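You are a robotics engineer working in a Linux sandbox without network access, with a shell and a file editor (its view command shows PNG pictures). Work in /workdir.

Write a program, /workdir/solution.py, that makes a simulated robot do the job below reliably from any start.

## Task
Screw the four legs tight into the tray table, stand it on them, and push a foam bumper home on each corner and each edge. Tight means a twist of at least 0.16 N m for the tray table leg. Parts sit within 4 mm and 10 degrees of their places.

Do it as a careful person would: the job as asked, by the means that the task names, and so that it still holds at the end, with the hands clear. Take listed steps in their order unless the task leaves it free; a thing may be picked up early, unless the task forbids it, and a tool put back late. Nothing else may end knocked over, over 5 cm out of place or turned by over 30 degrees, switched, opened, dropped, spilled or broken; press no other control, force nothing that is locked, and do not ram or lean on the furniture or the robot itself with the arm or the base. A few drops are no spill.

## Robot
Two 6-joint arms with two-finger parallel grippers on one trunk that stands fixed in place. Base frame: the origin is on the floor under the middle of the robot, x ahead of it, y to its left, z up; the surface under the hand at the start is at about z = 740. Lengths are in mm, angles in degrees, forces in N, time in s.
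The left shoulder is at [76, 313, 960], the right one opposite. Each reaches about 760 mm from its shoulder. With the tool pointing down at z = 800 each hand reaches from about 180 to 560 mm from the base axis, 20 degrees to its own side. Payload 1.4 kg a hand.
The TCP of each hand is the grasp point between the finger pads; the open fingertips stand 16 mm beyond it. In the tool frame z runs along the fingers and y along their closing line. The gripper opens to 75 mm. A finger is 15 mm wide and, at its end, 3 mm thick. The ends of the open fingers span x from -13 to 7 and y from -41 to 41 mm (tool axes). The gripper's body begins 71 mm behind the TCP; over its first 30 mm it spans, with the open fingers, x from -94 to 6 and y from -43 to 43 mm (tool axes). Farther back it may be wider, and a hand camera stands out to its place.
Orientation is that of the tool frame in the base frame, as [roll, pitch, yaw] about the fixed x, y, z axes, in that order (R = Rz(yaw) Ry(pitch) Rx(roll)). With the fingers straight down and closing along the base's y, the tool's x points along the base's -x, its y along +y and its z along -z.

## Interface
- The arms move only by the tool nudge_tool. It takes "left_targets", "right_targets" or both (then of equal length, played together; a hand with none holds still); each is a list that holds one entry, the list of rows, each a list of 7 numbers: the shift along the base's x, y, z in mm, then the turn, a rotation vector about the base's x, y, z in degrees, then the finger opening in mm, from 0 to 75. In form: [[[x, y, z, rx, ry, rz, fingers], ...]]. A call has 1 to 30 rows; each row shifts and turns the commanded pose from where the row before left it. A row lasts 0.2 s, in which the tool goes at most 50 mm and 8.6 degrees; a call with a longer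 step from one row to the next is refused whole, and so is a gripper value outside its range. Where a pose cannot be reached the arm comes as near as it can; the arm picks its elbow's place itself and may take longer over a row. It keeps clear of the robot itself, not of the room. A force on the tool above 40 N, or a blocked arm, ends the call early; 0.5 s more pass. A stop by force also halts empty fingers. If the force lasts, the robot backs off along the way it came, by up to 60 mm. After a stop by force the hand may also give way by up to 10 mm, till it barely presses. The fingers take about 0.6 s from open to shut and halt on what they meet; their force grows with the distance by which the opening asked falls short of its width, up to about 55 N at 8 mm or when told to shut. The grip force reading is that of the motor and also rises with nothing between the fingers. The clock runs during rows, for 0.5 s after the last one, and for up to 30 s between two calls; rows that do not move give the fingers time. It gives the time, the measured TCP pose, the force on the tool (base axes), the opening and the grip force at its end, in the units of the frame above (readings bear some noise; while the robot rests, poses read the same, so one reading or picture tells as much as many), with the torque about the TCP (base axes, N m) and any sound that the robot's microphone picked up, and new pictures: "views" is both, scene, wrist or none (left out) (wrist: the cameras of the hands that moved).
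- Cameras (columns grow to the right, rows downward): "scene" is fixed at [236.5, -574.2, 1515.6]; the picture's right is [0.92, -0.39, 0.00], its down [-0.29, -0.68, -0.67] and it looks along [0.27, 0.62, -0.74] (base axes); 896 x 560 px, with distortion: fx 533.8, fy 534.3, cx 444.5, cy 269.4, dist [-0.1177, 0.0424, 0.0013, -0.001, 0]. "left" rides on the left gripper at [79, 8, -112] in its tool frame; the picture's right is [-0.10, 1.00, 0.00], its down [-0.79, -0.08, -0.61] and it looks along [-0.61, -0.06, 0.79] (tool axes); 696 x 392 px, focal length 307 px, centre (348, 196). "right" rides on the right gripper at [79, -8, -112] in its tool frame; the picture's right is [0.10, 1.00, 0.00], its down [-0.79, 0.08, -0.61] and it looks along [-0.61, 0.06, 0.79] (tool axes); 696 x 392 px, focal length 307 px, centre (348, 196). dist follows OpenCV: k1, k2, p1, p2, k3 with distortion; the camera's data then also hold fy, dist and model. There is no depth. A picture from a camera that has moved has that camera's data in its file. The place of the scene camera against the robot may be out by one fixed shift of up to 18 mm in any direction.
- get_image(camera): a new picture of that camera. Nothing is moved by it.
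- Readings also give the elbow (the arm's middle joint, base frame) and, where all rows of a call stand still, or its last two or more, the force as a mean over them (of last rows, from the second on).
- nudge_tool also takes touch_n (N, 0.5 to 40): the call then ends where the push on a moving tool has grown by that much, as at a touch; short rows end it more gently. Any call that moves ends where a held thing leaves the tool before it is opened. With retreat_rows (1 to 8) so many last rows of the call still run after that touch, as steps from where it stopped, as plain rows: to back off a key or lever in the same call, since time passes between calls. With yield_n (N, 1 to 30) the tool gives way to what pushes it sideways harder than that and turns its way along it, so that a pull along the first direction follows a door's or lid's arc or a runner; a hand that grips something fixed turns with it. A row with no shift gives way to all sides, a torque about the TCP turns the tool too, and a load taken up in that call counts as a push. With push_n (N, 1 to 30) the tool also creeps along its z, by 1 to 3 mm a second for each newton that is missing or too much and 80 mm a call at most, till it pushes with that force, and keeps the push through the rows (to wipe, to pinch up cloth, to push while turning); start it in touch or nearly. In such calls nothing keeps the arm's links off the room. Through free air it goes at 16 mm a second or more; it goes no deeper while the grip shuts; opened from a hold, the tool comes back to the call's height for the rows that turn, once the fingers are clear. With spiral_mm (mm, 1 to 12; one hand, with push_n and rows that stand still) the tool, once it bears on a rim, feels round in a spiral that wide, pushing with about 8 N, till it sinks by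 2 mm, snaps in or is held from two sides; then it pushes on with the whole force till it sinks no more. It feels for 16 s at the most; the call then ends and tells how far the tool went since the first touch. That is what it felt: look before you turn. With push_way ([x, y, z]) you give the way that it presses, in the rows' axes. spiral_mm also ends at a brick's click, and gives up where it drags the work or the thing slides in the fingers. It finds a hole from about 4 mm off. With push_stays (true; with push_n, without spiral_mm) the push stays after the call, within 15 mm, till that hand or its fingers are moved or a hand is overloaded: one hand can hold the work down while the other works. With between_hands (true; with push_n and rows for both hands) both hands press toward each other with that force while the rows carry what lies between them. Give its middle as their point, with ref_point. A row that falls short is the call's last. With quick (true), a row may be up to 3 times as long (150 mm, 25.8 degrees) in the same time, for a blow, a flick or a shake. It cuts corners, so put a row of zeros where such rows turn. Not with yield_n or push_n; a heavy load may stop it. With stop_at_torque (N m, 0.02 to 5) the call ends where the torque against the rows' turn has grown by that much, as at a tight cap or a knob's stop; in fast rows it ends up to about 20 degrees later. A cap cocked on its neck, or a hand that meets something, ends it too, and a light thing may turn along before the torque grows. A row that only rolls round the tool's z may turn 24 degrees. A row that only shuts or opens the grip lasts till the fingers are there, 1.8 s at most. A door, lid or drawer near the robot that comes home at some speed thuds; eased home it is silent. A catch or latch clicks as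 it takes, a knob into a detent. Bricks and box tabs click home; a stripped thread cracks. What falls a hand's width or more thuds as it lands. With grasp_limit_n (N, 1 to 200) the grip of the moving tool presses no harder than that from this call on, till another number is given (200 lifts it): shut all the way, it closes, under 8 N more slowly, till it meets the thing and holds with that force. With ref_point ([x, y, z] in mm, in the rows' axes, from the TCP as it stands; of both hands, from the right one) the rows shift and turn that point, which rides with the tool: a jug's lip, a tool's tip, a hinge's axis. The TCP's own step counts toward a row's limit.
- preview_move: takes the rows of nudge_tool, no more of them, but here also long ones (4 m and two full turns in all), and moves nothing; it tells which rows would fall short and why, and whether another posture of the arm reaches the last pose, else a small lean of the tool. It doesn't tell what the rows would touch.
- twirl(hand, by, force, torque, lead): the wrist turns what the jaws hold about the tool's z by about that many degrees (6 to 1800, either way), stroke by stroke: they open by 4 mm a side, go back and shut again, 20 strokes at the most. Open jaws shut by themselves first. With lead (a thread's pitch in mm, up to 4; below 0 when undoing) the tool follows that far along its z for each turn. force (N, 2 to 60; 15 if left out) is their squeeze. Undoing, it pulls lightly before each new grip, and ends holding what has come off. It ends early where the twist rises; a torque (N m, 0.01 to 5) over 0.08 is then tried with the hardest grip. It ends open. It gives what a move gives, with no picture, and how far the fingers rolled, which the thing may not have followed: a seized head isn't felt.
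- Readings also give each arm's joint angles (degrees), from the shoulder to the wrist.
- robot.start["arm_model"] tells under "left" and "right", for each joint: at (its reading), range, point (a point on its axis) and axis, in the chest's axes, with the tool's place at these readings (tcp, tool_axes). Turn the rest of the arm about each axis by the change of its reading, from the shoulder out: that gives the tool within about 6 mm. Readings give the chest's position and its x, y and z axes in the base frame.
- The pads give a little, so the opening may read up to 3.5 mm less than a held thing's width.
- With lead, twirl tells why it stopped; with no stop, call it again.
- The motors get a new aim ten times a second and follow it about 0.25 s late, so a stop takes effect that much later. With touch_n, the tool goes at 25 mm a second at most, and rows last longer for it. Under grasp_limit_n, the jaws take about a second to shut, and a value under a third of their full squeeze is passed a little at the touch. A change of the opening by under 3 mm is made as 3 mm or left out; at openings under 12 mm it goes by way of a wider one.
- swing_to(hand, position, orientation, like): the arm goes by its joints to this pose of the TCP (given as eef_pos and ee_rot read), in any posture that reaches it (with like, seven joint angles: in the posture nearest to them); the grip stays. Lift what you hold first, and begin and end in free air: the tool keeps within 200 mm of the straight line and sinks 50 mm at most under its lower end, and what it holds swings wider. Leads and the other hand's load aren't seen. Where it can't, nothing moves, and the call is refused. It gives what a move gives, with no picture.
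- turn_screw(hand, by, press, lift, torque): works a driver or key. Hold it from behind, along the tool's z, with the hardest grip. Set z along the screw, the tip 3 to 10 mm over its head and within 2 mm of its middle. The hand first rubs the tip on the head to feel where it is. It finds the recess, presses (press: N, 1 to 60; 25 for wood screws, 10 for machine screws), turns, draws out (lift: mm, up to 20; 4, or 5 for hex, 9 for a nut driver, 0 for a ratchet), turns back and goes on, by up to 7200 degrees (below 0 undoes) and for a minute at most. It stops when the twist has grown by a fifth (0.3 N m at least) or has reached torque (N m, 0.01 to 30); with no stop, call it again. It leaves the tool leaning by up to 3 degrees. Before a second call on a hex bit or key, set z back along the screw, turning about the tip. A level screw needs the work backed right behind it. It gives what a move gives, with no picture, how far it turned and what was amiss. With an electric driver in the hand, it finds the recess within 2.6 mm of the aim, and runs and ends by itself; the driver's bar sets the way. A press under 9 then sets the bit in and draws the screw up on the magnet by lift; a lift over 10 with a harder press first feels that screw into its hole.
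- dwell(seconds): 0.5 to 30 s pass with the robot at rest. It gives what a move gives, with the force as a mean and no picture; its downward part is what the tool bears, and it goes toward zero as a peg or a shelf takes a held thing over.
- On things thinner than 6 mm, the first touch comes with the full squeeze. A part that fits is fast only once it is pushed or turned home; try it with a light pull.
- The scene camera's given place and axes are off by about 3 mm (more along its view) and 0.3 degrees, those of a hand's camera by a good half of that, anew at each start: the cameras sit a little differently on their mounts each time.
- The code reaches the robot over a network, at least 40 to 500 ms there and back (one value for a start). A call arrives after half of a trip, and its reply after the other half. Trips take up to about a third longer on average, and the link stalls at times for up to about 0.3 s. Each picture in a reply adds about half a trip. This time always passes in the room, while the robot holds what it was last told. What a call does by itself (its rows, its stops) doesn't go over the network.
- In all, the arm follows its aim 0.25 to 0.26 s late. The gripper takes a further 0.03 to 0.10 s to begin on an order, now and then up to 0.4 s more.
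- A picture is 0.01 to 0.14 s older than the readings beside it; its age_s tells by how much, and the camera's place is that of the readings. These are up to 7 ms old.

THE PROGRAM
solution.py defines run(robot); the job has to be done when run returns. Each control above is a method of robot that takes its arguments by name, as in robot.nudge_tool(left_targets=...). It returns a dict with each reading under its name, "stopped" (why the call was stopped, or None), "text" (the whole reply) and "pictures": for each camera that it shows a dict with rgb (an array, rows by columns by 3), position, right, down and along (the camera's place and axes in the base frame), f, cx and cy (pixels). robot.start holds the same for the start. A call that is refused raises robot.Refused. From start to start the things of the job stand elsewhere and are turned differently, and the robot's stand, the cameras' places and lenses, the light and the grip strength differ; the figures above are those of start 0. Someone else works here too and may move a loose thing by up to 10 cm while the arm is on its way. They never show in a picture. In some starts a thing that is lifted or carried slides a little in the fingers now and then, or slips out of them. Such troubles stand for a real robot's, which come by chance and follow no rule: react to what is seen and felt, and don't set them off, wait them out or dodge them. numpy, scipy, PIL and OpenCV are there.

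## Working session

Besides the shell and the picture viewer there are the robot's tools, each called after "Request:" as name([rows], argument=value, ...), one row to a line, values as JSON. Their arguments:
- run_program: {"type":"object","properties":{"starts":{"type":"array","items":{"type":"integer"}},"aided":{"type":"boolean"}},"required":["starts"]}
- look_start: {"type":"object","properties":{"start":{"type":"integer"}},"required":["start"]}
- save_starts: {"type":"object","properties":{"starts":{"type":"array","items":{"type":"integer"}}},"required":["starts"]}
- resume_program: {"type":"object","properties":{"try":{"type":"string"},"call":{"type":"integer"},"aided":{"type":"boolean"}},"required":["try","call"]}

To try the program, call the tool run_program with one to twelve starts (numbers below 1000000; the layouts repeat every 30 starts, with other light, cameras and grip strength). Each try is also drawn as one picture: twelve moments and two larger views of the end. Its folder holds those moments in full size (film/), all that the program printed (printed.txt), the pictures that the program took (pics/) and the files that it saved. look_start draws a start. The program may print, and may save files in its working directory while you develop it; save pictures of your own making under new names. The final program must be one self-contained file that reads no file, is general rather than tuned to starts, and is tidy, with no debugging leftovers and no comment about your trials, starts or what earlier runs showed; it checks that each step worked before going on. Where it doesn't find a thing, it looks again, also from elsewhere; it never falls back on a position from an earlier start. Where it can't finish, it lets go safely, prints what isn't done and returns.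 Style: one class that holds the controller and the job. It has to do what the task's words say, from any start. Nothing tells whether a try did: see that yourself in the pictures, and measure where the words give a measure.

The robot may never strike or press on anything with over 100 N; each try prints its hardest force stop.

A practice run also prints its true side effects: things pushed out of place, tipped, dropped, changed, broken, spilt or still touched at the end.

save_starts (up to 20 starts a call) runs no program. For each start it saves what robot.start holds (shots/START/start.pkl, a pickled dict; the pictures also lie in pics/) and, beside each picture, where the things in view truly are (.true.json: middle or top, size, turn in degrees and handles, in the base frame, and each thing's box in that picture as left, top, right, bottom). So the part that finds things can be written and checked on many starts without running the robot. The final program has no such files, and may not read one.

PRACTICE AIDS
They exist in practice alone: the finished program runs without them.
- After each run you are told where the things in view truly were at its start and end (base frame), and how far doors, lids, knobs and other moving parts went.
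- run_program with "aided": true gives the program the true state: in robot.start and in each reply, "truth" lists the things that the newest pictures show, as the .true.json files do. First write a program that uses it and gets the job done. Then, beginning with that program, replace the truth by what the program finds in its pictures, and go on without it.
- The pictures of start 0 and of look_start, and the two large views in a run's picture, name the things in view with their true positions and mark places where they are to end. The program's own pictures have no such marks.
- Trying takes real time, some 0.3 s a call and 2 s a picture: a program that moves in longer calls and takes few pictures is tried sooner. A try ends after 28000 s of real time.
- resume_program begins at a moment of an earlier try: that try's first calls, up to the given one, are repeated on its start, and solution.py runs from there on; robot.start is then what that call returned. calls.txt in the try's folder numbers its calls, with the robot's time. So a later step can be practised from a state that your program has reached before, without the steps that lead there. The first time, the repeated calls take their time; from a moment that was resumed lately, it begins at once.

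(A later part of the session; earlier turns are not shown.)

```bash
cd /workdir; cat src/i_bumpers.py src/j_job.py
```

```text
    # ----------------------------------------------------------------------------------- bumpers

    def upright(self, name):
        """The half turn, if one is needed, that gives a bumper's frame an upward z axis."""
        return np.eye(4) if self.place(name)[2, 2] > 0 else FLIPPED[self.things[name].kind]

    def seat_frame(self, kind, index):
        return self.place("tray") @ SEATS[kind][index]

    def free_seats(self, kind):
        taken = [thing.seat for thing in self.things.values() if thing.kind == kind]
        return [index for index in range(len(SEATS[kind])) if index not in taken]

    def wrist_load(self, hand, poses, forces):
        """The readings at these poses, and the commands that exert these forces there."""
        joints = self.joints_for(hand, poses)
        frames = chain(hand, joints)
        return joints, joints + torques(frames, frames[..., 6, :3, 3], forces) / STIFFNESS

    def seat_costs(self, hand, kind, index, ignore):
        """For each grasp on a bumper, how awkward it is to bring it onto the rim at this place."""
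        entries = ENTRIES[kind]
        ways = self.seat_frame(kind, index) @ entries.poses[:, [0, 1, -2, -1]] @ entries.grasp[:, None]
        ways = np.concatenate([ways, ways[:, -1:] @ WITHDRAWING[1]], 1)
        return self.feasible(hand, ways, entries.cost, 34, ignore, 0.3, 200)

    def pick_costs(self, hand, name, costs=0):
        """Adds to the cost of each grasp that of picking the bumper up with it."""
        grasps = self.place(name) @ self.upright(name) @ ENTRIES[self.things[name].kind].grasp
        return self.feasible(hand, grasps[:, None] @ WITHDRAWING, costs, FOAM_OPENING, [name], 1.5, 200)

    def plan_hold(self, hand, name, way, push, watched):
        """Where the other hand best presses on the table against a push at the end of a way, or None."""
        other, table, count = OTHER[hand], self.place("tray"), 4000
        spots = carry(table, self.random.uniform((-120, -75, -6), (120, 75, -6), (count, 3)))
        yaw, lean, side, roll = self.random.uniform((-10, -25, -35, -110), (10, 50, 35, 110), (count, 4)).T
        poses = (shift(*spots.T) @ pointing_down(heading(spots - BASE[other]) + yaw, lean, side)
                 @ spin(2, roll) @ shift(-2, 0, -16))
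        if self.arms[other].held:
            poses[0], spots[0] = self.place(other), carry(self.place(other), np.array([[2, 0, 16]]))[0]
        force, borne = -HOLD_DOWN * Z - COUNTER * push * [1, 1, 0], TABLE_WEIGHT + HOLD_DOWN - push[2]
        spots, pushed = spots - table[:3, 3], way[-1, :3, 3] - table[:3, 3]
        centre = (HOLD_DOWN * spots - push[2] * pushed + (1 - COUNTER) * push * (TABLE_HEIGHT - BOARD_TOP)) / borne
        room = (STUDS[0, :2] - np.abs(centre @ table[:3, :2])).min(1)
        turning = (np.cross(pushed - centre, push) + np.cross(spots - centre, force))[:, 2]
        joints, commands = self.wrist_load(other, poses, force)
        costs = ((turning / borne / 25) ** 2 + 20 / np.maximum(room, 1)
                 + (length((commands - joints)[:, 3:]) / 14) ** 2)
        costs -= 3 * self.in_sight(other, poses @ self.arms[other].lens, watched, 0).mean(1)
        costs[(room < 5) | (slack(commands) < 0) | (poses[:, 2, 2] > -0.7) | (gap_to_self(other, commands) < 0)] = np.inf
        costs[0] -= 2.5 * bool(self.arms[other].held)
        costs = self.feasible(other, poses[:, None] @ WITHDRAWING, costs, 0, ["tray", name], enough=300)
        best = np.argsort(costs)[:min(300, np.isfinite(costs).sum())]
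        if not len(best):
            return None
        own, pushing = self.wrist_load(hand, way, push)
        gaps = between(self.spheres_at(other, joints[best], 0)[:, SPARSE],
                       self.spheres_at(hand, own, 34)[:, SPARSE].reshape(-1, 4))
        for bearing, share, first in ((0.4, 0, 0), (0.4, 0.35, 0), (0.8, 0.7, -1), (1.1, 1.2, -1)):
            gaps = np.minimum(gaps, between(
                arm_spheres(chain(other, (joints + bearing * (commands - joints))[best]), 0)[:, SPARSE],
                arm_spheres(chain(hand, (own + share * (pushing - own))[first:]), 34)[:, SPARSE].reshape(-1, 4)))
        costs = np.where(gaps > ARM_GAP, costs[best] + 100 / np.maximum(gaps, 1), np.inf)
        return inverse(table) @ poses[best[np.argmin(costs)]] if np.isfinite(costs.min()) else None

    def plan_fitting(self, names, index):
        """The bumper, hand, entry and hold on the table with which this place is best filled, or None."""
        kind, options = self.things[names[0]].kind, []
        for hand in HANDS:
            at_seat = self.seat_costs(hand, kind, index, names)
            for name in names if np.isfinite(at_seat.min()) else ():
                costs = self.pick_costs(hand, name, at_seat)
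                options += [(costs[i], name, hand, i) for i in np.argsort(costs)[:3] if np.isfinite(costs[i])]
        for cost, name, hand, i in sorted(options)[:5]:
            entry = SimpleNamespace(**{key: values[i] for key, values in vars(ENTRIES[kind]).items()})
            way = self.seat_frame(kind, index) @ entry.poses[[0, 1, -1]] @ entry.grasp
            push = self.plan_push(name, index, entry.poses[-1], hands=[hand], earlier=way)
            if push:
                return SimpleNamespace(name=name, index=index, hand=hand, entry=entry, hold=push.hold, cost=cost)
        return None

    def plan_push(self, name, index, lying, endwise=False, hands=HANDS, earlier=np.zeros((0, 4, 4))):
        """The hand, its pose on a bumper that lies like this from its place, and the hold; or None."""
        kind, options = self.things[name].kind, []
        seat, line = self.seat_frame(kind, index), push_line(kind, lying, endwise)
        touches, overhangs, costs = TOUCHES[kind]
        touches, slants = line.face @ touches, np.tan(np.maximum(overhangs - 12, 0) * RAD)
        pushes = line.share * PUSHES[1] * ((seat @ line.goal)[:3, :3] @ line.inward - np.outer(slants, Z))
        ways = seat @ np.array([lying @ shift(*up * Z - 8 * line.inward) for up in (35, 0)] + [line.goal]) @ touches[:, None]
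        for hand in hands:
            joints, commands = self.wrist_load(hand, ways[:, -1], pushes)
            totals = costs + (length(commands - joints) / 25) ** 2 + np.maximum(-slack(commands), 0) / 2
            totals[(slack(commands) < -8) | (gap_to_self(hand, commands) < 0)] = np.inf
            totals = self.feasible(hand, ways, totals, PUSH_OPENING[kind], [name]) + 2 * bool(self.arms[hand].held)
            options += [(totals[i], hand, i) for i in np.argsort(totals)[:4] if np.isfinite(totals[i])]
        samples = SHAPES[kind].samples[::20, 0]
        on_rim = samples[np.argsort(-carry(lying, samples) @ INWARD[kind] - 0.3 * length(samples))[:12]]
        for cost, hand, i in sorted(options):
            hold = self.plan_hold(hand, name, np.concatenate([earlier, ways[i]]), pushes[i], carry(seat @ lying, on_rim))
            if hold is not None:
                return SimpleNamespace(hand=hand, touch=touches[i], slant=slants[i], hold=hold, cost=cost, line=line)
        return None

    def places_on_top(self, name):
        """Poses in which a bumper could lie upright on the standing table."""
        table, kind = self.place("tray") @ spin(0, 180), SHAPES[self.things[name].kind]
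        x, y, yaw = self.random.uniform((-130, -80, 0), (130, 80, 360), (3000, 3)).T
        poses = shift(x, y, TRAY_HALF[2] + FOAM_HALF) @ spin(2, yaw)
        spheres = placed_spheres(poses, kind.spheres)
        poses = table @ poses[(np.abs(spheres[..., :2]) < TRAY_HALF[:2] - FOAM_LIP - 22).all((1, 2))][:300]
        others = [other for other in BUMPERS if other != name and self.things[other].seat is None]
        return poses if not len(poses) else poses[self.gap_from(others, placed_spheres(poses, kind.spheres)) > 25]

    def plan_passing(self, name, index):
        """How to lay a bumper on the table top so that it can be taken to this place from there, or None."""
        kind, poses, upright = self.things[name].kind, self.places_on_top(name), self.upright(name)
        grasps, wishes = ENTRIES[kind].grasp, np.full(len(poses), np.inf)
        for hand in HANDS if len(poses) else ():
            at_seat = self.seat_costs(hand, kind, index, [name])
            best = np.argsort(at_seat)[:min(12, np.isfinite(at_seat).sum())]
            if len(best):
                picks = (poses[:, None] @ grasps[best]).reshape(-1, 1, 4, 4) @ WITHDRAWING
                totals = self.rate(hand, picks)[1].reshape(len(poses), -1) + at_seat[best]
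                wishes = np.minimum(wishes, np.sort(totals)[:, :3].mean(1))
        fine = np.isfinite(wishes)
        return self.plan_move(name, HANDS, upright @ grasps, ENTRIES[kind].cost, FOAM_OPENING,
                              poses[fine] @ upright, 2 * wishes[fine])

    def hold_table(self, hand, pose):
        """Presses the shut fingers on the table top."""
        arm = self.arms[hand]
        if arm.held and length(difference(self.place("tray") @ pose, self.place(hand))) > 4:
            self.release(hand, 0)
        poses = self.place("tray") @ pose @ shift(0, 0, np.array([-40, -25, -12, -4, 0, 0]))
        if not arm.held:
            arm.opening = 0.0
            self.travel(hand, self.joints_for(hand, poses[0]), 0, ARM_GAP + 10)
            self.exert({hand: (poses[1:], np.outer([0, 0, 0, 0, -STEADYING], Z))}, 0.5, may_stop=True,
                       least=np.array([1, 1, 1, 1, 2]))
            arm.held = "tray"
            self.loosen("tray", (1, 1, 0, 0, 0, 0.4))
        elif not arm.load.any():
            self.exert({hand: (self.place(hand)[None], -STEADYING * Z)}, 0.5, may_stop=True)
        if abs(tip_height(self.place(hand), 0) - self.place("tray")[2, 3] - TRAY_HALF[2]) > 9:
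            raise RuntimeError(f"the {hand} hand didn't come down on the table")

    def lying(self, name, index):
        """A bumper's upright pose in the frame of one of its places."""
        return inverse(self.seat_frame(self.things[name].kind, index)) @ self.place(name) @ self.upright(name)

    def watch_bumper(self, hand, index):
        """Looks at the bumper in the hand from both hands; tells how it lies from its place."""
        name = self.arms[hand].held
        self.loosen(name, (1, 0.5, 1, 1, 1.5, 1), self.place(hand))
        self.loosen("tray", (1.5, 1.5, 0, 0, 0, 0.6))
        for view in self.pictures(hand, OTHER[hand]):
            self.absorb(view)
        if self.arms[hand].width < 3:
            raise RuntimeError(f"the {name} slipped out of the fingers")
        L("   off", difference(self.lying(name, index), np.eye(4)), self.true_lying(name, index), self.arms[hand].width)
        return self.lying(name, index)

    def fit_bumper(self, plan):
        """Picks a bumper up and works its slot onto the rim, far enough for it to stay there."""
        name, index, hand, entry = plan.name, plan.index, plan.hand, plan.entry
        kind, upright, inward = self.things[name].kind, self.upright(name), unit(entry.forces[3] * [1, 1, 0])

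        def way():
            return self.holding(hand, self.seat_frame(kind, index) @ entry.poses @ upright)

        def hover():
            """Close to the rim, foam that the fingers have squashed springs back and can be gripped hard."""
            toward = self.seat_frame(kind, index)[:3, :3] @ INWARD[kind] - 0.4 * Z
            for share in (1, 1.4, 1.8):
                dip = share * (self.arms[hand].width < 26) * (3 if name in CORNERS else 11)
                self.glide(hand, shift(*np.outer(toward, [0, dip, dip, 0])) @ way()[1], 0.35, least=2.5)
                if self.arms[hand].width > 26:
                    self.grip(hand, 0, grasp_limit_n=45)
                    return self.watch_bumper(hand, index)
                self.watch_bumper(hand, index)

        def enter(steps, effort):
            """Goes through these steps of the entry; tells by how much the slot falls short."""
            seat, tools = self.seat_frame(kind, index), way()[steps]
            forces = effort * entry.forces[steps] @ seat[:3, :3].T
            levers = carry(seat @ entry.poses[steps], entry.lip[None])[:, 0] - tools[:, :3, 3]
            self.exert({hand: (tools, forces, np.cross(levers, forces) / 1000)}, 0.25, 2, least=4)
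            self.show("entered", hand)
            miss = carry(np.array([entry.poses[-1], self.watch_bumper(hand, index)]), entry.lip[None])[:, 0]
            L("   miss", miss[1] - miss[0])
            return (miss[0] - miss[1]) @ inward if abs(miss[0, 2] - miss[1, 2]) < 9 else np.inf

        self.pick_up(hand, name, upright @ entry.grasp, FOAM_OPENING, FOAM_WIDTH, 12)
        self.travel(hand, self.joints_for(hand, way()[0]))
        self.hold_table(OTHER[hand], plan.hold)
        self.watch_bumper(hand, index)
        for _ in range(3):
            hover()
            self.mark("entry")
            short = enter(slice(1, None), 1)
            if 5 < short < 13:
                short = enter([5 if name in CORNERS else 6], 1.8)
            if short < 10:
                self.lay_on_rim(name, index, self.lying(name, index))
                self.relax(hand)
                return self.release(hand, 36)
            self.glide(hand, shift(*-22 * self.seat_frame(kind, index)[:3, :3] @ inward) @ self.place(hand))
        self.things[name].is_clear = name in CORNERS
        raise RuntimeError(f"the {name} didn't go onto the rim")

    def lay_on_rim(self, name, index, lying):
        """Takes a bumper to lie level on the rim, shifted and turned like this from its place."""
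        self.seat(name, index, SEATS[self.things[name].kind][index] @ shift(*lying[:2, 3], 0)
                  @ spin(2, heading(lying[:3, 0])) @ self.upright(name), (3, 3, 0.3, 0.7, 0.7, 3 if name in CORNERS else 1.5))

    def watch_rim(self, hand, name, guesses):
        """Looks at a bumper on the rim, trying several guesses of how it lies; tells whether one held."""
        index, view, before, results = self.things[name].seat, self.pictures(hand)[0], self.snapshot(), []

        def attempt(lying):
            self.restore(before)
            self.lay_on_rim(name, index, lying)
            support = self.absorb(view)
            merit = sum(found.pixels * (2 * found.share - 1) for part, found in support.items()
                        if part in self.table_parts())
            results.append((self.is_seen(name, support), merit, self.snapshot()))
            return name in support and support[name].share > 0.88 and support[name].worst > 0.7

        def best():
            is_seen, _, state = max(results, key=lambda result: result[:2])
            self.restore(state)
            return is_seen

        any(attempt(lying) for lying in guesses)
        if best() and name in EDGES:
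            for lying in shift(np.array([-8, 8]), 0, 0) @ self.lying(name, index):
                attempt(lying)
        best()
        L("   rim", [(int(r[0]), round(r[1])) for r in results], difference(self.lying(name, index), np.eye(4)), self.true_lying(name, index))
        return best()

    def push_home(self, name):
        """Pushes on a bumper that is on the rim, while the other hand bears against it, till it snaps home.

        The push first goes the way that the bumper has still to slide, then straight onto the rim.
        """
        thing, upright, endwise = self.things[name], self.upright(name), self.pushes[name] % 2 == 1
        kind, index = thing.kind, thing.seat
        plan = self.plan_push(name, index, self.lying(name, index), endwise)
        if plan is None:
            raise RuntimeError(f"the {name} can't be pushed from anywhere")
        hand, other, line = plan.hand, OTHER[plan.hand], plan.line

        def behind(back, up=0):
            return self.place(name) @ upright @ shift(*up * Z - back * line.inward) @ plan.touch

        if self.arms[hand].held:
            self.release(hand, 0)
        self.hold_table(other, plan.hold)
        self.arms[hand].opening = PUSH_OPENING[kind]
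        self.travel(hand, self.joints_for(hand, behind(8, 35)), hold=2)
        if not self.watch_rim(hand, name, [self.lying(name, index) @ spin(2, turn) for turn in (0, -6, 6)]):
            self.find_on_rim(hand, name)
            self.travel(hand, self.joints_for(hand, behind(8, 35)))
        self.glide(hand, behind(8))
        self.settle(hand, behind(8), (4, 4, 2.5, 3, 3, 3), 1)
        seat, lying, snaps = self.seat_frame(kind, index), self.lying(name, index), self.snaps
        sliding = push_line(kind, lying, endwise).sliding if name in CORNERS else line.sliding
        ways = np.array([sliding] * 4 + [line.goal[:3, :3] @ line.inward] * 4) @ seat[:3, :3].T - plan.slant * Z
        shares = line.share * np.array([0, 0.15, 0.8, 0.8, 1, 1, 0, 0])[:, None]
        pushes = PUSHES[min(self.firmness[name], len(PUSHES) - 1)] * shares * ways
        bearing = -COUNTER * pushes * [1, 1, 0] - (STEADYING + shares * (HOLD_DOWN - STEADYING)) * Z
        self.pushes[name] += 1
        self.exert({hand: (np.array([behind(2), behind(0)] + [seat @ line.goal @ plan.touch] * 6), pushes),
                    other: (np.array([self.place(other)] * 8), bearing)},
                   0.7, at_once=True, may_stop=True, least=np.array([1, 2, 7, 2, 3, 2, 5, 1]))
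        self.show(f"pushed {pushes[[2, 4]].ravel()}", hand)
        felt = (inverse(seat) @ self.place(hand) @ inverse(plan.touch))[:3, 3]
        self.loosen("tray", (3, 3, 0, 0, 0, 1.2))
        self.glide(hand, shift(*25 * Z - 10 * ways[-1] * [1, 1, 0]) @ self.place(hand), 0.7, 2)
        if self.snaps > snaps:
            self.seat(name, index, SEATS[kind][index] @ shift(*INWARD[kind]) @ upright, np.full(6, 0.25))
            self.done.add(name)
            self.look(hand)
            self.firmness.update({like: min(self.firmness[name], 2) for like in BUMPERS
                                  if self.things[like].kind == kind})
        else:
            guesses = sorted([*bumper_stops(kind), lying, line.goal],
                             key=lambda stop: length((stop[:3, 3] - felt) * (INWARD[kind] > 0)))
            if not self.watch_rim(hand, name, guesses):
                self.find_on_rim(hand, name)
            self.firmness[name] += self.is_home(name)
            if self.firmness[name] > len(PUSHES):
                self.done.add(name)
        if name in self.done:
            self.release(other, 0)

    def find_on_rim(self, hand, name):
        """Takes a better look at a bumper that should be on the rim of a table that may have slid."""
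        kind, index = self.things[name].kind, self.things[name].seat
        lying = self.lying(name, index)
        for away in (200, 280):
            self.loosen("tray", (5, 5, 0, 0, 0, 2))
            self.look_at(carry(self.place(name), SHAPES[kind].probes[:14]), [name, "tray"], [hand], away=away,
                         facing=Z, unlike=self.camera(hand)[:3, 3])
            if not self.is_known("tray"):
                raise RuntimeError("the table has slid away")
            if self.watch_rim(hand, name, [lying, *bumper_stops(kind)]):
                return
        self.put(name, self.place(name), np.ones(6))
        self.things[name].lost = True
        raise RuntimeError(f"the {name} has come off the rim")

    def is_home(self, name):
        """Whether both ends of each of a bumper's slots lie down on the rim."""
        kind, lying = self.things[name].kind, self.lying(name, self.things[name].seat)
        ends = block((-1, 1), [0], [0]) * SHAPES[kind].solids[0].half[0]
        return ((carry(lying, ends) - ends)[:, INWARD[kind] > 0]).min() > -2.2

    def next_bumper_step(self):
        """Fits the next bumper, corners first and far places first, or lays it where it can be taken from."""
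        for name in BUMPERS:
            if self.things[name].seat is not None and name not in self.done:
                return self.push_home(name)
        for kind in SEATS:
            names = [name for name in BUMPERS if self.things[name].kind == kind]
            loose = [name for name in names if self.things[name].seat is None and self.is_known(name)]
            places = sorted(self.free_seats(kind), key=lambda index: -self.seat_frame(kind, index)[0, 3]) if loose else []
            for index in places:
                plan = self.plan_fitting(loose, index)
                if plan:
                    return self.fit_bumper(plan)
            for index in places:
                for name in loose:
                    plan = self.plan_passing(name, index)
                    if plan:
                        self.pick_up(plan.hand, name, plan.grasp, FOAM_OPENING, FOAM_WIDTH, 10)
                        return self.set_down(plan.hand, plan.target, FOAM_OPENING)
        raise RuntimeError("no bumper can be brought to its place")

    # ------------------------------------------------------------------------------------ the job

    def next_step(self):
        """Does the next thing that the state of the table calls for."""
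        for name in PARTS:
            if self.things[name].lost and (name == "tray" or self.searches[name] < 3):
                self.searches[name] += 1
                self.find(name)
                self.searches[name] = 0
                return None
        for name in EDGES:
            if self.is_known(name) and not self.things[name].is_clear:
                return self.check_slot(name)
        if not self.done.issuperset(LEGS):
            return self.next_leg_step()
        if self.tilt() < 50:
            plan = self.plan_tipping()
            return self.tip_onto_edge(plan) if plan else self.shift_tray()
        if self.tilt() < 150:
            plan = self.plan_standing()
            if plan is None:
                raise RuntimeError("the table can't be taken onto its feet")
            return self.tip_onto_feet(plan)
        return self.next_bumper_step()

    def let_go(self):
        """After a mishap, puts back what the hands carry and draws them away."""
        if self.things["tray"].parent:
            try:
                self.carry_table(shift(0, 0, [-self.lowest("tray")[1]]), [0])
            finally:
                self.attach("tray", None)
                self.loosen("tray", (10, 10, 5, 8, 8, 5))
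        for hand in sorted(HANDS, key=lambda hand: bool(self.riders(hand))):
            arm, carried = self.arms[hand], self.riders(hand)
            self.take_over(hand)
            if carried and arm.width > 3:
                self.glide(hand, shift(0, 0, 15) @ self.place(hand), may_stop=True)
                self.put_back(hand)
            elif carried:
                self.lose(carried[0])
                arm.held = None
            elif arm.held or self.way_clearance(hand, arm.joints) < 15:
                if arm.held and arm.width > 3:
                    self.grip(hand, min(arm.width + 20, 75))
                arm.held = None
                self.back_off(hand)

    def put_back(self, hand):
        """Puts what the hand carries where it was taken from, or failing that lets it go."""
        name = self.arms[hand].held
        try:
            self.set_down(hand, self.things[name].origin, FOAM_OPENING)
        except RuntimeError:
            self.lose(name)
            self.release(hand, LEG_OPENING)

    def left_to_do(self):
        missing = [f"the {name} isn't screwed tight" for name in LEGS if name not in self.done]
        missing += ["the table doesn't stand on its legs"] * int("tray" not in self.things or self.tilt() < 170)
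        return missing + [f"the {name} isn't pushed home" for name in BUMPERS if name not in self.done]

    def attempt(self, action):
        """Runs an action and tells whether it went without a mishap."""
        try:
            action()
            return True
        except (RuntimeError, self.robot.Refused) as mishap:
            print(f"{action.__name__}: {mishap}")
            return False

    def run(self):
        """Works step by step till all is done, or till too many steps have brought nothing."""
        patience = PATIENCE if self.attempt(self.survey) else 0
        while patience > 0 and self.left_to_do():
            before = len(self.left_to_do())
            patience -= 1
            if not self.attempt(self.next_step):
                patience -= 2
                self.attempt(self.let_go) or self.attempt(self.let_go)
            if len(self.left_to_do()) < min(before, self.least_left):
                patience, self.least_left = PATIENCE, len(self.left_to_do())
        if "tray" in self.things:
            self.attempt(self.let_go)
            self.attempt(self.withdraw)
        print("Not done: " + "; ".join(self.left_to_do()) if self.left_to_do() else "The table is assembled.")

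    def withdraw(self):
        for hand in HANDS:
            self.park(hand)
```

```bash
cd /workdir; cat src/g_legs.py; cat dev/v.sh; cat dev/tr2.py
```

```text
    # -------------------------------------------------------------------------------------- legs

    def leg_grasps(self, name):
        """Grasps across a leg from all sides but below, in its frame, with their costs."""
        turns = spin(2, self.random.uniform(0, 360, 8000)) @ spin(1, self.random.uniform(0, 360, 8000))
        poses = self.place(name) @ turns
        turns = turns[(poses[:, 2, 2] < -0.3) & (np.abs(poses[:, 2, 1]) < 0.7)].repeat(8, 0)
        along = self.random.uniform(-52, 52, len(turns))
        grasps = shift(0, 0, along) @ turns
        depth = self.off_the_ground(name, grasps, GRASP_OPENING)
        behind = (LEG_HALF + along * np.sign(turns[:, 2, 2])) * np.abs(turns[:, 2, 2]) - depth
        costs = depth / 8 + 4 * (self.place(name) @ turns)[:, 2, 1] ** 2 + (along / 52) ** 4
        keep = (depth < 12) & (behind < 50)
        return (grasps @ shift(0, 0, -depth))[keep], costs[keep]

    def top_grasp(self, hand, name):
        """The best grasp from above on the foot of a standing leg, or None."""
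        grasps = shift(0, 0, LEG_HALF - TOP_GRIP) @ pointing_down(np.arange(0, 360, 7.5))
        costs = self.feasible(hand, (self.place(name) @ grasps)[:, None] @ WITHDRAWING, 0, LEG_OPENING, [name])
        return grasps[np.argmin(costs)] if np.isfinite(costs.min()) else None

    def stand_up(self, name, hand):
        """Stands a leg on its bored end near this hand, or lays it so that this can be done next."""
        grasps, costs = self.leg_grasps(name)
        turns = spin(2, np.arange(0, 360, 15))
        moves = self.moves[name] = self.moves[name] + 1
        spots = self.resting_places(name, shift(0, 0, [LEG_HALF]), 28 if moves < 3 else 18)
        distance = length((spots[:, :3, 3] - BASE[hand])[:, :2])
        spots, distance = (part[(distance > 260) & (distance < 480)] for part in (spots, distance))
        plan = self.plan_move(name, HANDS, grasps, costs + 3 * grasps[:, 2, 2] + 3, GRASP_OPENING,
                              (spots[:, None] @ turns).reshape(-1, 4, 4),
                              np.repeat(np.maximum(distance - 430, 0) / 30, len(turns)))
        if plan is None or plan.cost > 6 + 3 * moves:
            lying = self.resting_places(name, turns @ shift(0, 0, 15) @ spin(1, 90.9), 14)
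            outward = (lying[:, :3, 3] - BASE["left"]) * [1, 1, 0]
            wishes = 3 * (1 + (unit(outward) * lying[:, :3, 2]).sum(1)) + np.abs(length(outward) - 430) / 60
            rolled = (lying[:, None] @ turns).reshape(-1, 4, 4)
            plan = self.plan_move(name, HANDS, grasps, costs, GRASP_OPENING, rolled,
                                  wishes.repeat(len(turns))) or plan
        if plan is None:
            return False
        self.pick_up(plan.hand, name, plan.grasp, GRASP_OPENING, 30)
        self.set_down(plan.hand, plan.target, GRASP_OPENING)
        return True

    def rake(self, name):
        """Rolls a leg that lies out of reach toward the robot, under the flat of a finger."""
        leg, plans = self.place(name), []
        turn, lean, roll, rolled, along = grid(np.arange(-40, 41, 10), (50, 55, 60), (-90, 90),
                                               (15, 25, 35, 45, 55), (-20, 0, 20))
        for hand in HANDS:
            away = unit(np.cross(leg[:3, 2], Z))
            away *= np.sign(away @ (leg[:3, 3] - BASE[hand]))
            tips = leg[:3, 3] + np.outer(along, leg[:3, 2]) + np.outer(rolled, away) + 40 * Z
            poses = shift(*tips.T) @ pointing_down(heading(away) + turn, lean) @ spin(2, roll) @ shift(0, 0, -16)
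            for _ in range(6):
                poses = shift(0, 0, -gap_to_kind("leg", inverse(leg) @ poses, 0)) @ poses
            stroke = np.outer(2 * rolled + 10, 0.09 * Z - away)
            ways = np.stack([shift(*share * stroke.T) @ shift(0, 0, up) @ poses for share, up in
                             ((0, 30), (0, 10), (0, 0), (0, 0), (0.5, 0), (1, 0), (1.1, 25))], 1)
            costs = self.feasible(hand, ways, (turn / 25) ** 2 + np.abs(along) / 20 - rolled / 6, 0, [name])
            plans.append((costs.min(), hand, ways[np.argmin(costs)], rolled[np.argmin(costs)] * away))
        cost, hand, way, rolled = min(plans, key=lambda plan: plan[0])
        if not np.isfinite(cost):
            return False
        self.arms[hand].opening = 0.0
        self.travel(hand, self.joints_for(hand, way[0]), hold=2)
        self.look(hand)
        self.exert({hand: (way[1:], np.outer([0, 0, 1, 1, 1, 0], -2 * Z))}, 0.25, least=np.array([1, 1, 3, 1, 1, 3]))
        self.things[name].pose = shift(*-rolled) @ leg
        self.loosen(name, (12, 5, 1, 0, 0, 5))
        return True

    def stud(self, index):
        return carry(self.place("tray"), STUDS)[index]

    def over_stud(self, hand, index, height, rolls):
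        """Tool poses that point down at a stud from this height, at these rolls about it."""
        stud = self.stud(index)
        return shift(*stud + height * Z) @ pointing_down(heading(stud - BASE[hand]) + rolls)

    def bore(self, name, index):
        """Where the bored end of a leg is, as seen from the foot of a stud."""
        return (self.place(name) @ shift(0, 0, -LEG_HALF))[:3, 3] - self.stud(index)

    def set_on_stud(self, hand, name, index):
        """Takes a standing leg by its foot and taps it down on a stud till it slips over."""
        def lowered_to(height):
            poses = self.holding(hand, shift(*self.stud(index)) @ shift(0, 0, LEG_HALF + np.asarray(height)))
            turn = heading(self.stud(index) - BASE[hand]) + 70 - heading(-poses[..., :3, 0])
            return shift(*self.stud(index)) @ spin(2, turn) @ shift(*-self.stud(index)) @ poses

        self.pick_up(hand, name, self.top_grasp(hand, name), LEG_OPENING, 29)
        self.travel(hand, self.joints_for(hand, lowered_to(34)), hold=2)
        rings = [(0, 4), (1.4, 6), (2.7, 10)]
        for rings in (rings[:2], rings):
            self.check_hold(hand)
            correction, way = np.zeros(3), lowered_to([36, 36, 27, 18, 8.5])
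            for spot in (radius * spin(2, 360 * i / count)[:3, 0] for radius, count in rings for i in range(count)):
                path = self.joints_for(hand, shift(*spot + correction) @ way)
                path[:, 4:], path[:2, 0] = self.arms[hand].aim[4:], path[:2, 0] + [-1.2, -0.6]
                self.drive({hand: path}, 0.22, 1, {hand: 0})
                miss = self.bore(name, index)
                if miss[2] < 12.5:
                    self.glide(hand, shift(0, 0, 1 - miss[2]) @ self.place(hand), 0.2, 1)
                    if self.bore(name, index)[2] < 10:
                        self.seat(name, index, shift(*STUDS[index] + (LEG_HALF + 5) * Z))
                        self.things[name].turned = 0
                        return
                correction[:2] += 0.8 * np.clip(spot - miss, -6, 6)[:2]
            self.glide(hand, lowered_to(28), 0.3)
        raise RuntimeError(f"the {name} didn't find its stud")

    def seat(self, name, index, pose, spread=(0.3, 0.3, 1.5, 0.3, 0.3, 0.3)):
        """From now on a part has this pose on the tray."""
        self.put(name, self.place("tray") @ pose, np.zeros(6))
        thing = self.things[name]
        thing.pose, thing.parent, thing.seat = pose, "tray", index
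        self.loosen(name, spread)

    def twist_felt(self, hand):
        return self.reply[hand + "_ft_torque"][2]

    def screw_in(self, hand, name):
        """Turns a leg down its stud, the last of it in small steps, till it bears well over the twist asked."""
        leg = self.things[name]

        def turning(first, last, height=-1.5):
            return self.over_stud(hand, leg.seat, 2 * LEG_HALF - TOP_GRIP + 2 + height,
                                  np.linspace(first, last, int(abs(last - first) / 8) + 2)[1:])

        rolls = np.arange(110, -111, -5.0)
        rolls = rolls[slack(self.joints_for(hand, self.over_stud(hand, leg.seat, 110, rolls))) > 2]
        if len(rolls) < 18:
            raise RuntimeError(f"the {name} is out of reach")
        self.park(OTHER[hand])
        roll = wrapped(heading(-self.place(hand)[:3, 0]) - heading(self.stud(leg.seat) - BASE[hand]))
        self.clasp(hand, name, 29, 28)
        twist = 0
        for step in range(90):
            if roll - rolls[-1] < 12:
                self.glide(hand, turning(roll, rolls[0], 1), 2.2, 1, fingers=(LEG_OPENING, 0))
                roll = rolls[0]
                if abs(self.arms[hand].width - 28) > 4:
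                    self.things[name].lost = leg.turned < 300
                    raise RuntimeError(f"the {hand} hand lost the {name}")
            turn = min(max(THREAD - 35 - leg.turned, 5 if twist > 0.12 else 11), roll - rolls[-1])
            leg = self.things[name]
            leg.turned, roll = leg.turned + turn, roll - turn
            self.exert({hand: (turning(roll + turn, roll), np.zeros(3))}, 2 if turn > 12 else 0.7)
            twist = self.twist_felt(hand)
            if twist > 0.33 and turn < 12:
                self.seat(name, leg.seat, shift(*STUDS[leg.seat] + (LEG_HALF + 0.3) * Z))
                self.done.add(name)
                break
            if twist > 0.2 and turn >= 12:
                leg.turned = max(leg.turned, THREAD)
        self.release(hand, LEG_OPENING)
        self.loosen("tray", (3, 3, 0, 0, 0, 1.5))

    def reachable_studs(self, motion=np.eye(4)):
        """For each stud its nearer hand, and how far beyond that hand's reach it lies."""
        studs = carry(motion @ self.place("tray"), STUDS)
        distances = np.array([length((studs - BASE[hand])[..., :2]) for hand in HANDS])
        return distances.argmin(0), np.maximum(distances.min(0) - 462, 0)

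    def next_leg_step(self):
        """Does whatever brings the legs nearer to being tight on their studs."""
        nearer, beyond = self.reachable_studs()
        for name in LEGS:
            index = self.things[name].seat
            if index is not None and name not in self.done:
                hand = HANDS[nearer[index]]
                self.reach(hand, name, self.top_grasp(hand, name), LEG_OPENING)
                return self.screw_in(hand, name)
        taken = [self.things[name].seat for name in LEGS]
        loose = [name for name in LEGS if self.things[name].seat is None and self.is_known(name)]
        studs = sorted((index for index in range(4) if index not in taken and beyond[index] == 0),
                       key=lambda index: (-nearer[index], -self.stud(index)[0]))
        if not studs:
            return self.shift_tray()
        for index in studs:
            hand = HANDS[nearer[index]]
            for name in loose:
                if self.place(name)[2, 2] > 0.97 and self.top_grasp(hand, name) is not None:
                    self.set_on_stud(hand, name, index)
                    return self.screw_in(hand, name)
        slab = placed_spheres(self.place("tray"), SHAPES["tray"].spheres)
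        loose.sort(key=lambda name: self.place(name)[0, 3] / 3 + between(self.spheres_of([name]), slab))
        for name in loose:
            self.confirm(name)
            if self.stand_up(name, HANDS[nearer[studs[0]]]):
                return None
        for name in loose:
            if self.rake(name):
                return None
        raise RuntimeError("no loose leg is within reach")

    # ------------------------------------------------------------------------ moving the whole tray

    def table_parts(self):
        return ["tray"] + self.riders("tray")

    def plan_both_hands(self, parts, ways, costs, motions):
        """The best ways, one for each hand, on which the hands hold two parts of the table and keep apart."""
        options = []
        for hand, name in zip(HANDS, parts):
            others = [part for part in self.table_parts() if part != name]
            totals = self.feasible(hand, ways[hand], costs[hand], LEG_OPENING, [name], 3, carried=(others, motions))
            best = np.argsort(totals)[:min(24, np.isfinite(totals).sum())]
            if not len(best):
                return None
            spheres = self.spheres_at(hand, self.joints_for(hand, ways[hand][best]), LEG_OPENING)
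            options.append((best, totals[best], spheres[..., SPARSE, :]))
        (left, left_costs, left_spheres), (right, right_costs, right_spheres) = options
        gaps = between(left_spheres[:, None], right_spheres[None]).min(-1)
        totals = np.where(gaps > ARM_GAP + 6, left_costs[:, None] + right_costs + 80 / np.maximum(gaps, 1), np.inf)
        i, j = np.unravel_index(np.argmin(totals), totals.shape)
        if not np.isfinite(totals[i, j]):
            return None
        return SimpleNamespace(parts=parts, motions=motions, cost=totals[i, j],
                               ways={"left": ways["left"][left[i]], "right": ways["right"][right[j]]})

    def take_table(self, plan, squeeze):
        """Each hand grips a leg or a stud; the first two poses of its way lead in to the grasp."""
        grasps = {hand: inverse(self.place(name)) @ plan.ways[hand][1] for hand, name in zip(HANDS, plan.parts)}
        for hand, name in zip(HANDS, plan.parts):
            self.reach(hand, name, grasps[hand], LEG_OPENING, inverse(plan.ways[hand][1]) @ plan.ways[hand][0])
            self.clasp(hand, name, 29 if name in LEGS else 8, squeeze)

    def shift_tray(self):
        """Slides the tray by two legs or studs to where the free studs are in reach and it lies across."""
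        tray, board = self.place("tray"), self.place("board")
        taken = [self.things[name].seat for name in LEGS]
        skew = wrapped(90 - heading(tray[:3, 0]), 180)
        turns = np.r_[skew * np.array([0, 0.33, 0.67, 1]), skew - 180 * np.sign(skew)]
        x, y, turn = grid(np.arange(max(board[0, 3] - 130, 330), 440, 15), board[1, 3] + np.arange(-120, 121, 15), turns)
        share = np.linspace(0, 1, 7)
        motions = (shift(np.outer(x - tray[0, 3], share), np.outer(y - tray[1, 3], share), 0) @ shift(*tray[:3, 3])
                   @ spin(2, np.outer(turn, share)) @ shift(*-tray[:3, 3]))
        free = [index for index in range(4) if index not in taken]
        beyond = self.reachable_studs(shift(8, 0, 0) @ motions[:, -1])[1][:, free]
        rim = np.concatenate([block(np.linspace(-153, 153, 14), (-103, 103), [6]),
                              block((-153, 153), np.linspace(-103, 103, 10), [6])])
        rim = placed_spheres(motions[:, 1:] @ tray, np.c_[rim, np.full(len(rim), 12)])
        gaps = self.gap_from([name for name in self.things if name not in self.table_parts()], rim).min(-1)
        costs = ((beyond > 0).sum(1) * 3 + beyond.sum(1) / 20 + np.abs(wrapped(turn - skew, 180)) / 8
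                 + np.maximum(12 - gaps, 0) / 4 + length(np.c_[x - tray[0, 3], y - tray[1, 3]]) / 100)
        yaw, lean = grid(np.arange(0, 360, 15), np.arange(-30, 51, 10))
        on_leg, on_stud = pointing_down(yaw, lean), pointing_down(yaw, lean) @ shift(-2, 0, -12)
        on_stud = shift(0, 0, 2.5 - tip_height(on_stud, 0)) @ on_stud
        handles = [(name, shift(*self.stud(self.things[name].seat) + (2 * LEG_HALF - TOP_GRIP) * Z) @ on_leg)
                   for name in LEGS if name in self.done]
        handles += [("tray", shift(*self.stud(index)) @ on_stud) for index in free]
        pairs = sorted(((left, right) for left in handles for right in handles if left is not right),
                       key=lambda pair: sum(length((grasps[0, :3, 3] - BASE[hand])[:2]) ** 2
                                            for hand, (_, grasps) in zip(HANDS, pair)))[:4]
        order = np.argsort(costs + self.random.uniform(0, 0.5, len(costs)))
        for goal in np.r_[order[:4], order[4:200:10]]:
            steps = np.concatenate([motions[goal, :1], motions[goal], motions[goal, -1:]])
            for pair in pairs:
                ways = {hand: steps @ grasps[:, None] for hand, (_, grasps) in zip(HANDS, pair)}
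                for way in ways.values():
                    way[:, [0, -1]] = way[:, [0, -1]] @ WITHDRAWING[1]
                plan = self.plan_both_hands([name for name, _ in pair], ways,
                                            dict.fromkeys(HANDS, np.abs(lean) / 25), steps)
                if plan:
                    return self.drag(plan)
        raise RuntimeError("the tray can't be slid into reach")

    def drag(self, plan):
        """Slides the tray along with both hands, pulling as hard as its friction asks."""
        self.take_table(plan, 10)
        motions = plan.motions[1:-1]
        tray, starts = self.place("tray"), np.array([self.place(hand)[:3, 3] for hand in HANDS])
        corners = carry(motions @ tray, block((-120, 120), (-85, 85), [0]))
        rubbing = unit(np.diff(corners, axis=0)) * TRAY_FRICTION / 4
        grips = carry(motions[1:], starts)
        span, middle = grips[:, 0] - grips[:, 1], grips.mean(1, keepdims=True)
        couple = np.cross(np.cross(corners[1:] - middle, rubbing).sum(1) * Z, span) / length(span)[:, None] ** 2
        self.exert({hand: (motions[1:] @ self.place(hand), rubbing.sum(1) / 2 + SIDE[hand] * couple)
                    for hand in HANDS}, 0.3, 2)
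        self.relax(*HANDS)
        ends = np.array([self.place(hand)[:3, 3] for hand in HANDS])
        turn = spin(2, heading(ends[0] - ends[1]) - heading(starts[0] - starts[1]))
        self.things["tray"].pose = shift(*ends.mean(0)[:2], 0) @ turn @ shift(*-starts.mean(0)[:2], 0) @ tray
        self.loosen("tray", (5, 5, 0, 0, 0, 2.5))
        for hand in HANDS:
            self.release(hand, LEG_OPENING + 10)
        self.confirm("tray")

#!/bin/bash
# v.sh RUN from to
awk -v a=$2 -v b=$3 '{n=substr($1,2)+0; if ($1 ~ /^\[/ && n>=a && n<=b) print}' /workdir/runs/$1/log.txt | grep -v -E "${X:- look |cand|MARK pick_up|FAILED|  grip }" | sed -e 's/; the commanded pose is now the measured one//; s/ (hand on something outside)//; s/array//; s/  */ /g' | cut -c1-${W:-190}
exec(open('/workdir/dev/lib.py').read())
np.set_printoptions(precision=0,suppress=True,linewidth=220)
d=run_of(sys.argv[1])
for c in d['calls']:
    if int(sys.argv[2])<=c['n']<=int(sys.argv[3]):
        k=c['call'][1];s=''
        for h in HANDS:
            mv=h+'_targets' in k or k.get('hand')==h
            s+=f" {h[0].upper() if mv else h[0]}{len(k[h+'_targets'][0]) if h+'_targets' in k else ''} p{np.array(c[h+'_eef_pos'])} q{from_readings(h,c[h+'_joint angles'])} F{np.array(c[h+'_ft_force'])}"
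        ex=[l[:100] for l in c['text'].split('\n') if any(w in l for w in('reach','leant','stopped in','heard'))]
        print(c['n'],c['call'][0][:5],' '.join(s.split()),*ex)
```

```bash
cd /workdir; W=170 X='look|search|cand|plan ' dev/v.sh 054_start8 555 700 | head -90
```

```text
[555 1533] MARK set_down right
[560 1549] fitting 1 [497.6 64.3] long bumper 2 left 3.6 at [-2.2 4. 6.8] [-0.4 0. -0.9] q [-25. 56. 43. 70. 19. 55.] hold [394. 39. 902.]
[560 1549] MARK fit_bumper 
[560 1549] MARK pick_up left long bumper 2 12
[565 1564] grip left 0 -> 23.9 6.8
[570 1578] off [ -0.3 -36.3 41. -11.6 0. -0.4] ('true', ([ -2.7, -36.5, 40. ]), 0, 81, [374.0, 73.0], -94.0) 20.5
[572 1584] grip left 0 -> 29.1 40.3
[573 1584] off [ -0.3 -35.3 9.7 -12.1 -0.3 0. ] ('true', ([ -2.9, -34.6, 9. ]), 0, 83, [374.0, 73.0], -94.0) 29.1
[573 1584] MARK entry
[575 1597] entered left p [528.1 60.8 888.7] q [-24.4 65.5 24.3 81.6 19.9 53.9] lag [ 2.7 1.7 0.7 5.9 -3.5 0.8] F [-1.0, -7.2, 4.2] [0.24, -0.9, 0.36] w 29.1
[576 1598] off [ 0.9 -33.7 -0.7 -2.6 -0.7 14.5] ('true', ([ -2. , -32.4, -1. ]), 15, 92, [374.0, 73.0], -94.0) 29.1
[576 1598] miss [-4.1 -3.8 -0.8]
[578 1602] MARK push_home long bumper 2
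[578 1602] pushing long bumper 2 1 left 2.9 at [ 37.7 -24.9 -5.4] [-0.3 -0.2 -0.9] slant 0.05 q [-18. 49. 59. 55. 12. -13.] hold [374. 53. 902.]
[584 1620] STOPPED stopped in row 20 (right hand): the force on the tool passed its limit at 46 N (the readings are from after the stop)
[586 1622] FAILED push_home a move was stopped: stopped in row 20 (right hand): the force on the tool passed its limit at 46 N (the readings are from after the stop)
[586 1622] MISHAP a move was stopped: stopped in row 20 (right hand): the force on the tool passed its limit at 46 N (the readings are from after the stop) ['next_bumper_
[586 1622] MARK let_go 
[589 1625] MARK push_home long bumper 2
[589 1625] pushing long bumper 2 1 left 2.9 at [ 37.7 -24.9 -5.4] [-0.3 -0.2 -0.9] slant 0.05 q [-18. 49. 59. 55. 12. -13.] hold [410. 52. 903.]
[593 1633] rim [(0, -361), (0, -373), (0, -551)] [ 0.9 -33.7 0. 0. -0. 14.5] ('true', ([ -6.1, -100.8, 46. ]), 87, 105, [361.0, 87.0], -78.0)
[593 1633] FAILED push_home the left arm has no free way
[593 1633] MARK let_go 
[596 1639] MARK push_home long bumper 2
[596 1639] pushing long bumper 2 1 left 2.9 at [ 37.7 -24.9 -5.4] [-0.3 -0.2 -0.9] slant 0.05 q [-18. 49. 59. 55. 12. -13.] hold [412. 51. 903.]
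[600 1647] rim [(0, -428), (0, -433), (0, -682)] [ 0.9 -33.7 0. 0. -0. 14.5] ('true', ([-11.9, -94.4, 42. ]), 88, 106, [361.0, 87.0], -78.0)
[603 1659] FAILED push_home a move was stopped: out of reach
[603 1659] MARK let_go 
[607 1665] MARK push_home long bumper 2
[607 1665] pushing long bumper 2 1 left 2.9 at [ 37.7 -24.9 -5.4] [-0.3 -0.2 -0.9] slant 0.05 q [-18. 49. 59. 55. 12. -13.] hold [397. 58. 902.]
[610 1676] STOPPED stopped in row 13 (right hand): the arm was blocked
[614 1682] rim [(0, -1180), (0, -1249), (0, -1174)] [ 0.9 -33.7 0. -0. -0. 20.5] ('true', ([-11.1, -81.4, 37. ]), 87, 105, [362.0, 88.0], -78.0)
[617 1690] rim [(0, -1146), (0, -1051), (0, -1048), (0, -1046), (0, -1095), (0, -1060), (0, -1093), (0, -1031), (0, -1061)] [ -0. -16. 0. -0. 0. -8.1] ('true', ([-60.4, -
[617 1690] FAILED push_home the left arm has no free way
[617 1690] MARK let_go 
[621 1701] MARK push_home long bumper 2
[621 1701] pushing long bumper 2 1 left 3.5 at [ -7.1 -28.3 -5.1] [-0.1 -0.4 -0.9] slant 0.19 q [-26. 48. 61. 49. -1. -19.] hold [367. -9. 903.]
[625 1713] rim [(0, -1052), (0, -1122), (0, -709)] [ -0. -16. 0. 0. -0. -2.1] ('true', ([-70.6, -58.1, 45. ]), 64, 97, [362.0, 88.0], -78.0)
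[628 1720] rim [(0, -804), (0, -851), (0, -944), (0, -856), (0, -916), (0, -823), (0, -976), (0, -838), (0, -846)] [ 0. -16. -0. 0. 0. -2.1] ('true', ([-29.5, 43.9, 53. ]
[631 1733] rim [(0, -838), (0, -871), (0, -845), (0, -821), (0, -871), (0, -777), (0, -788), (0, -865), (0, -904)] [ 0. -10. -0. -0. -0. 5.1] ('true', ([-31.4, -16.5, 124
[631 1733] FAILED push_home the long bumper 2 has come off the rim
[631 1733] MISHAP the long bumper 2 has come off the rim ['next_step', 'next_bumper_step', 'push_home', 'find_on_rim']
[631 1733] MARK let_go 
[634 1740] MARK find long bumper 2
[636 1743] FAILED find the tray is not where it was
[636 1743] MISHAP the tray is not where it was ['next_step', 'find']
[636 1743] MARK let_go 
[638 1746] MARK find tray
[644 1762] MARK find long bumper 2
[662 1810] FAILED find the long bumper 2 was not found
[662 1810] MISHAP the long bumper 2 was not found ['next_step', 'find']
[662 1810] MARK let_go 
[664 1814] MARK let_go 
[668 1822] MARK end
```

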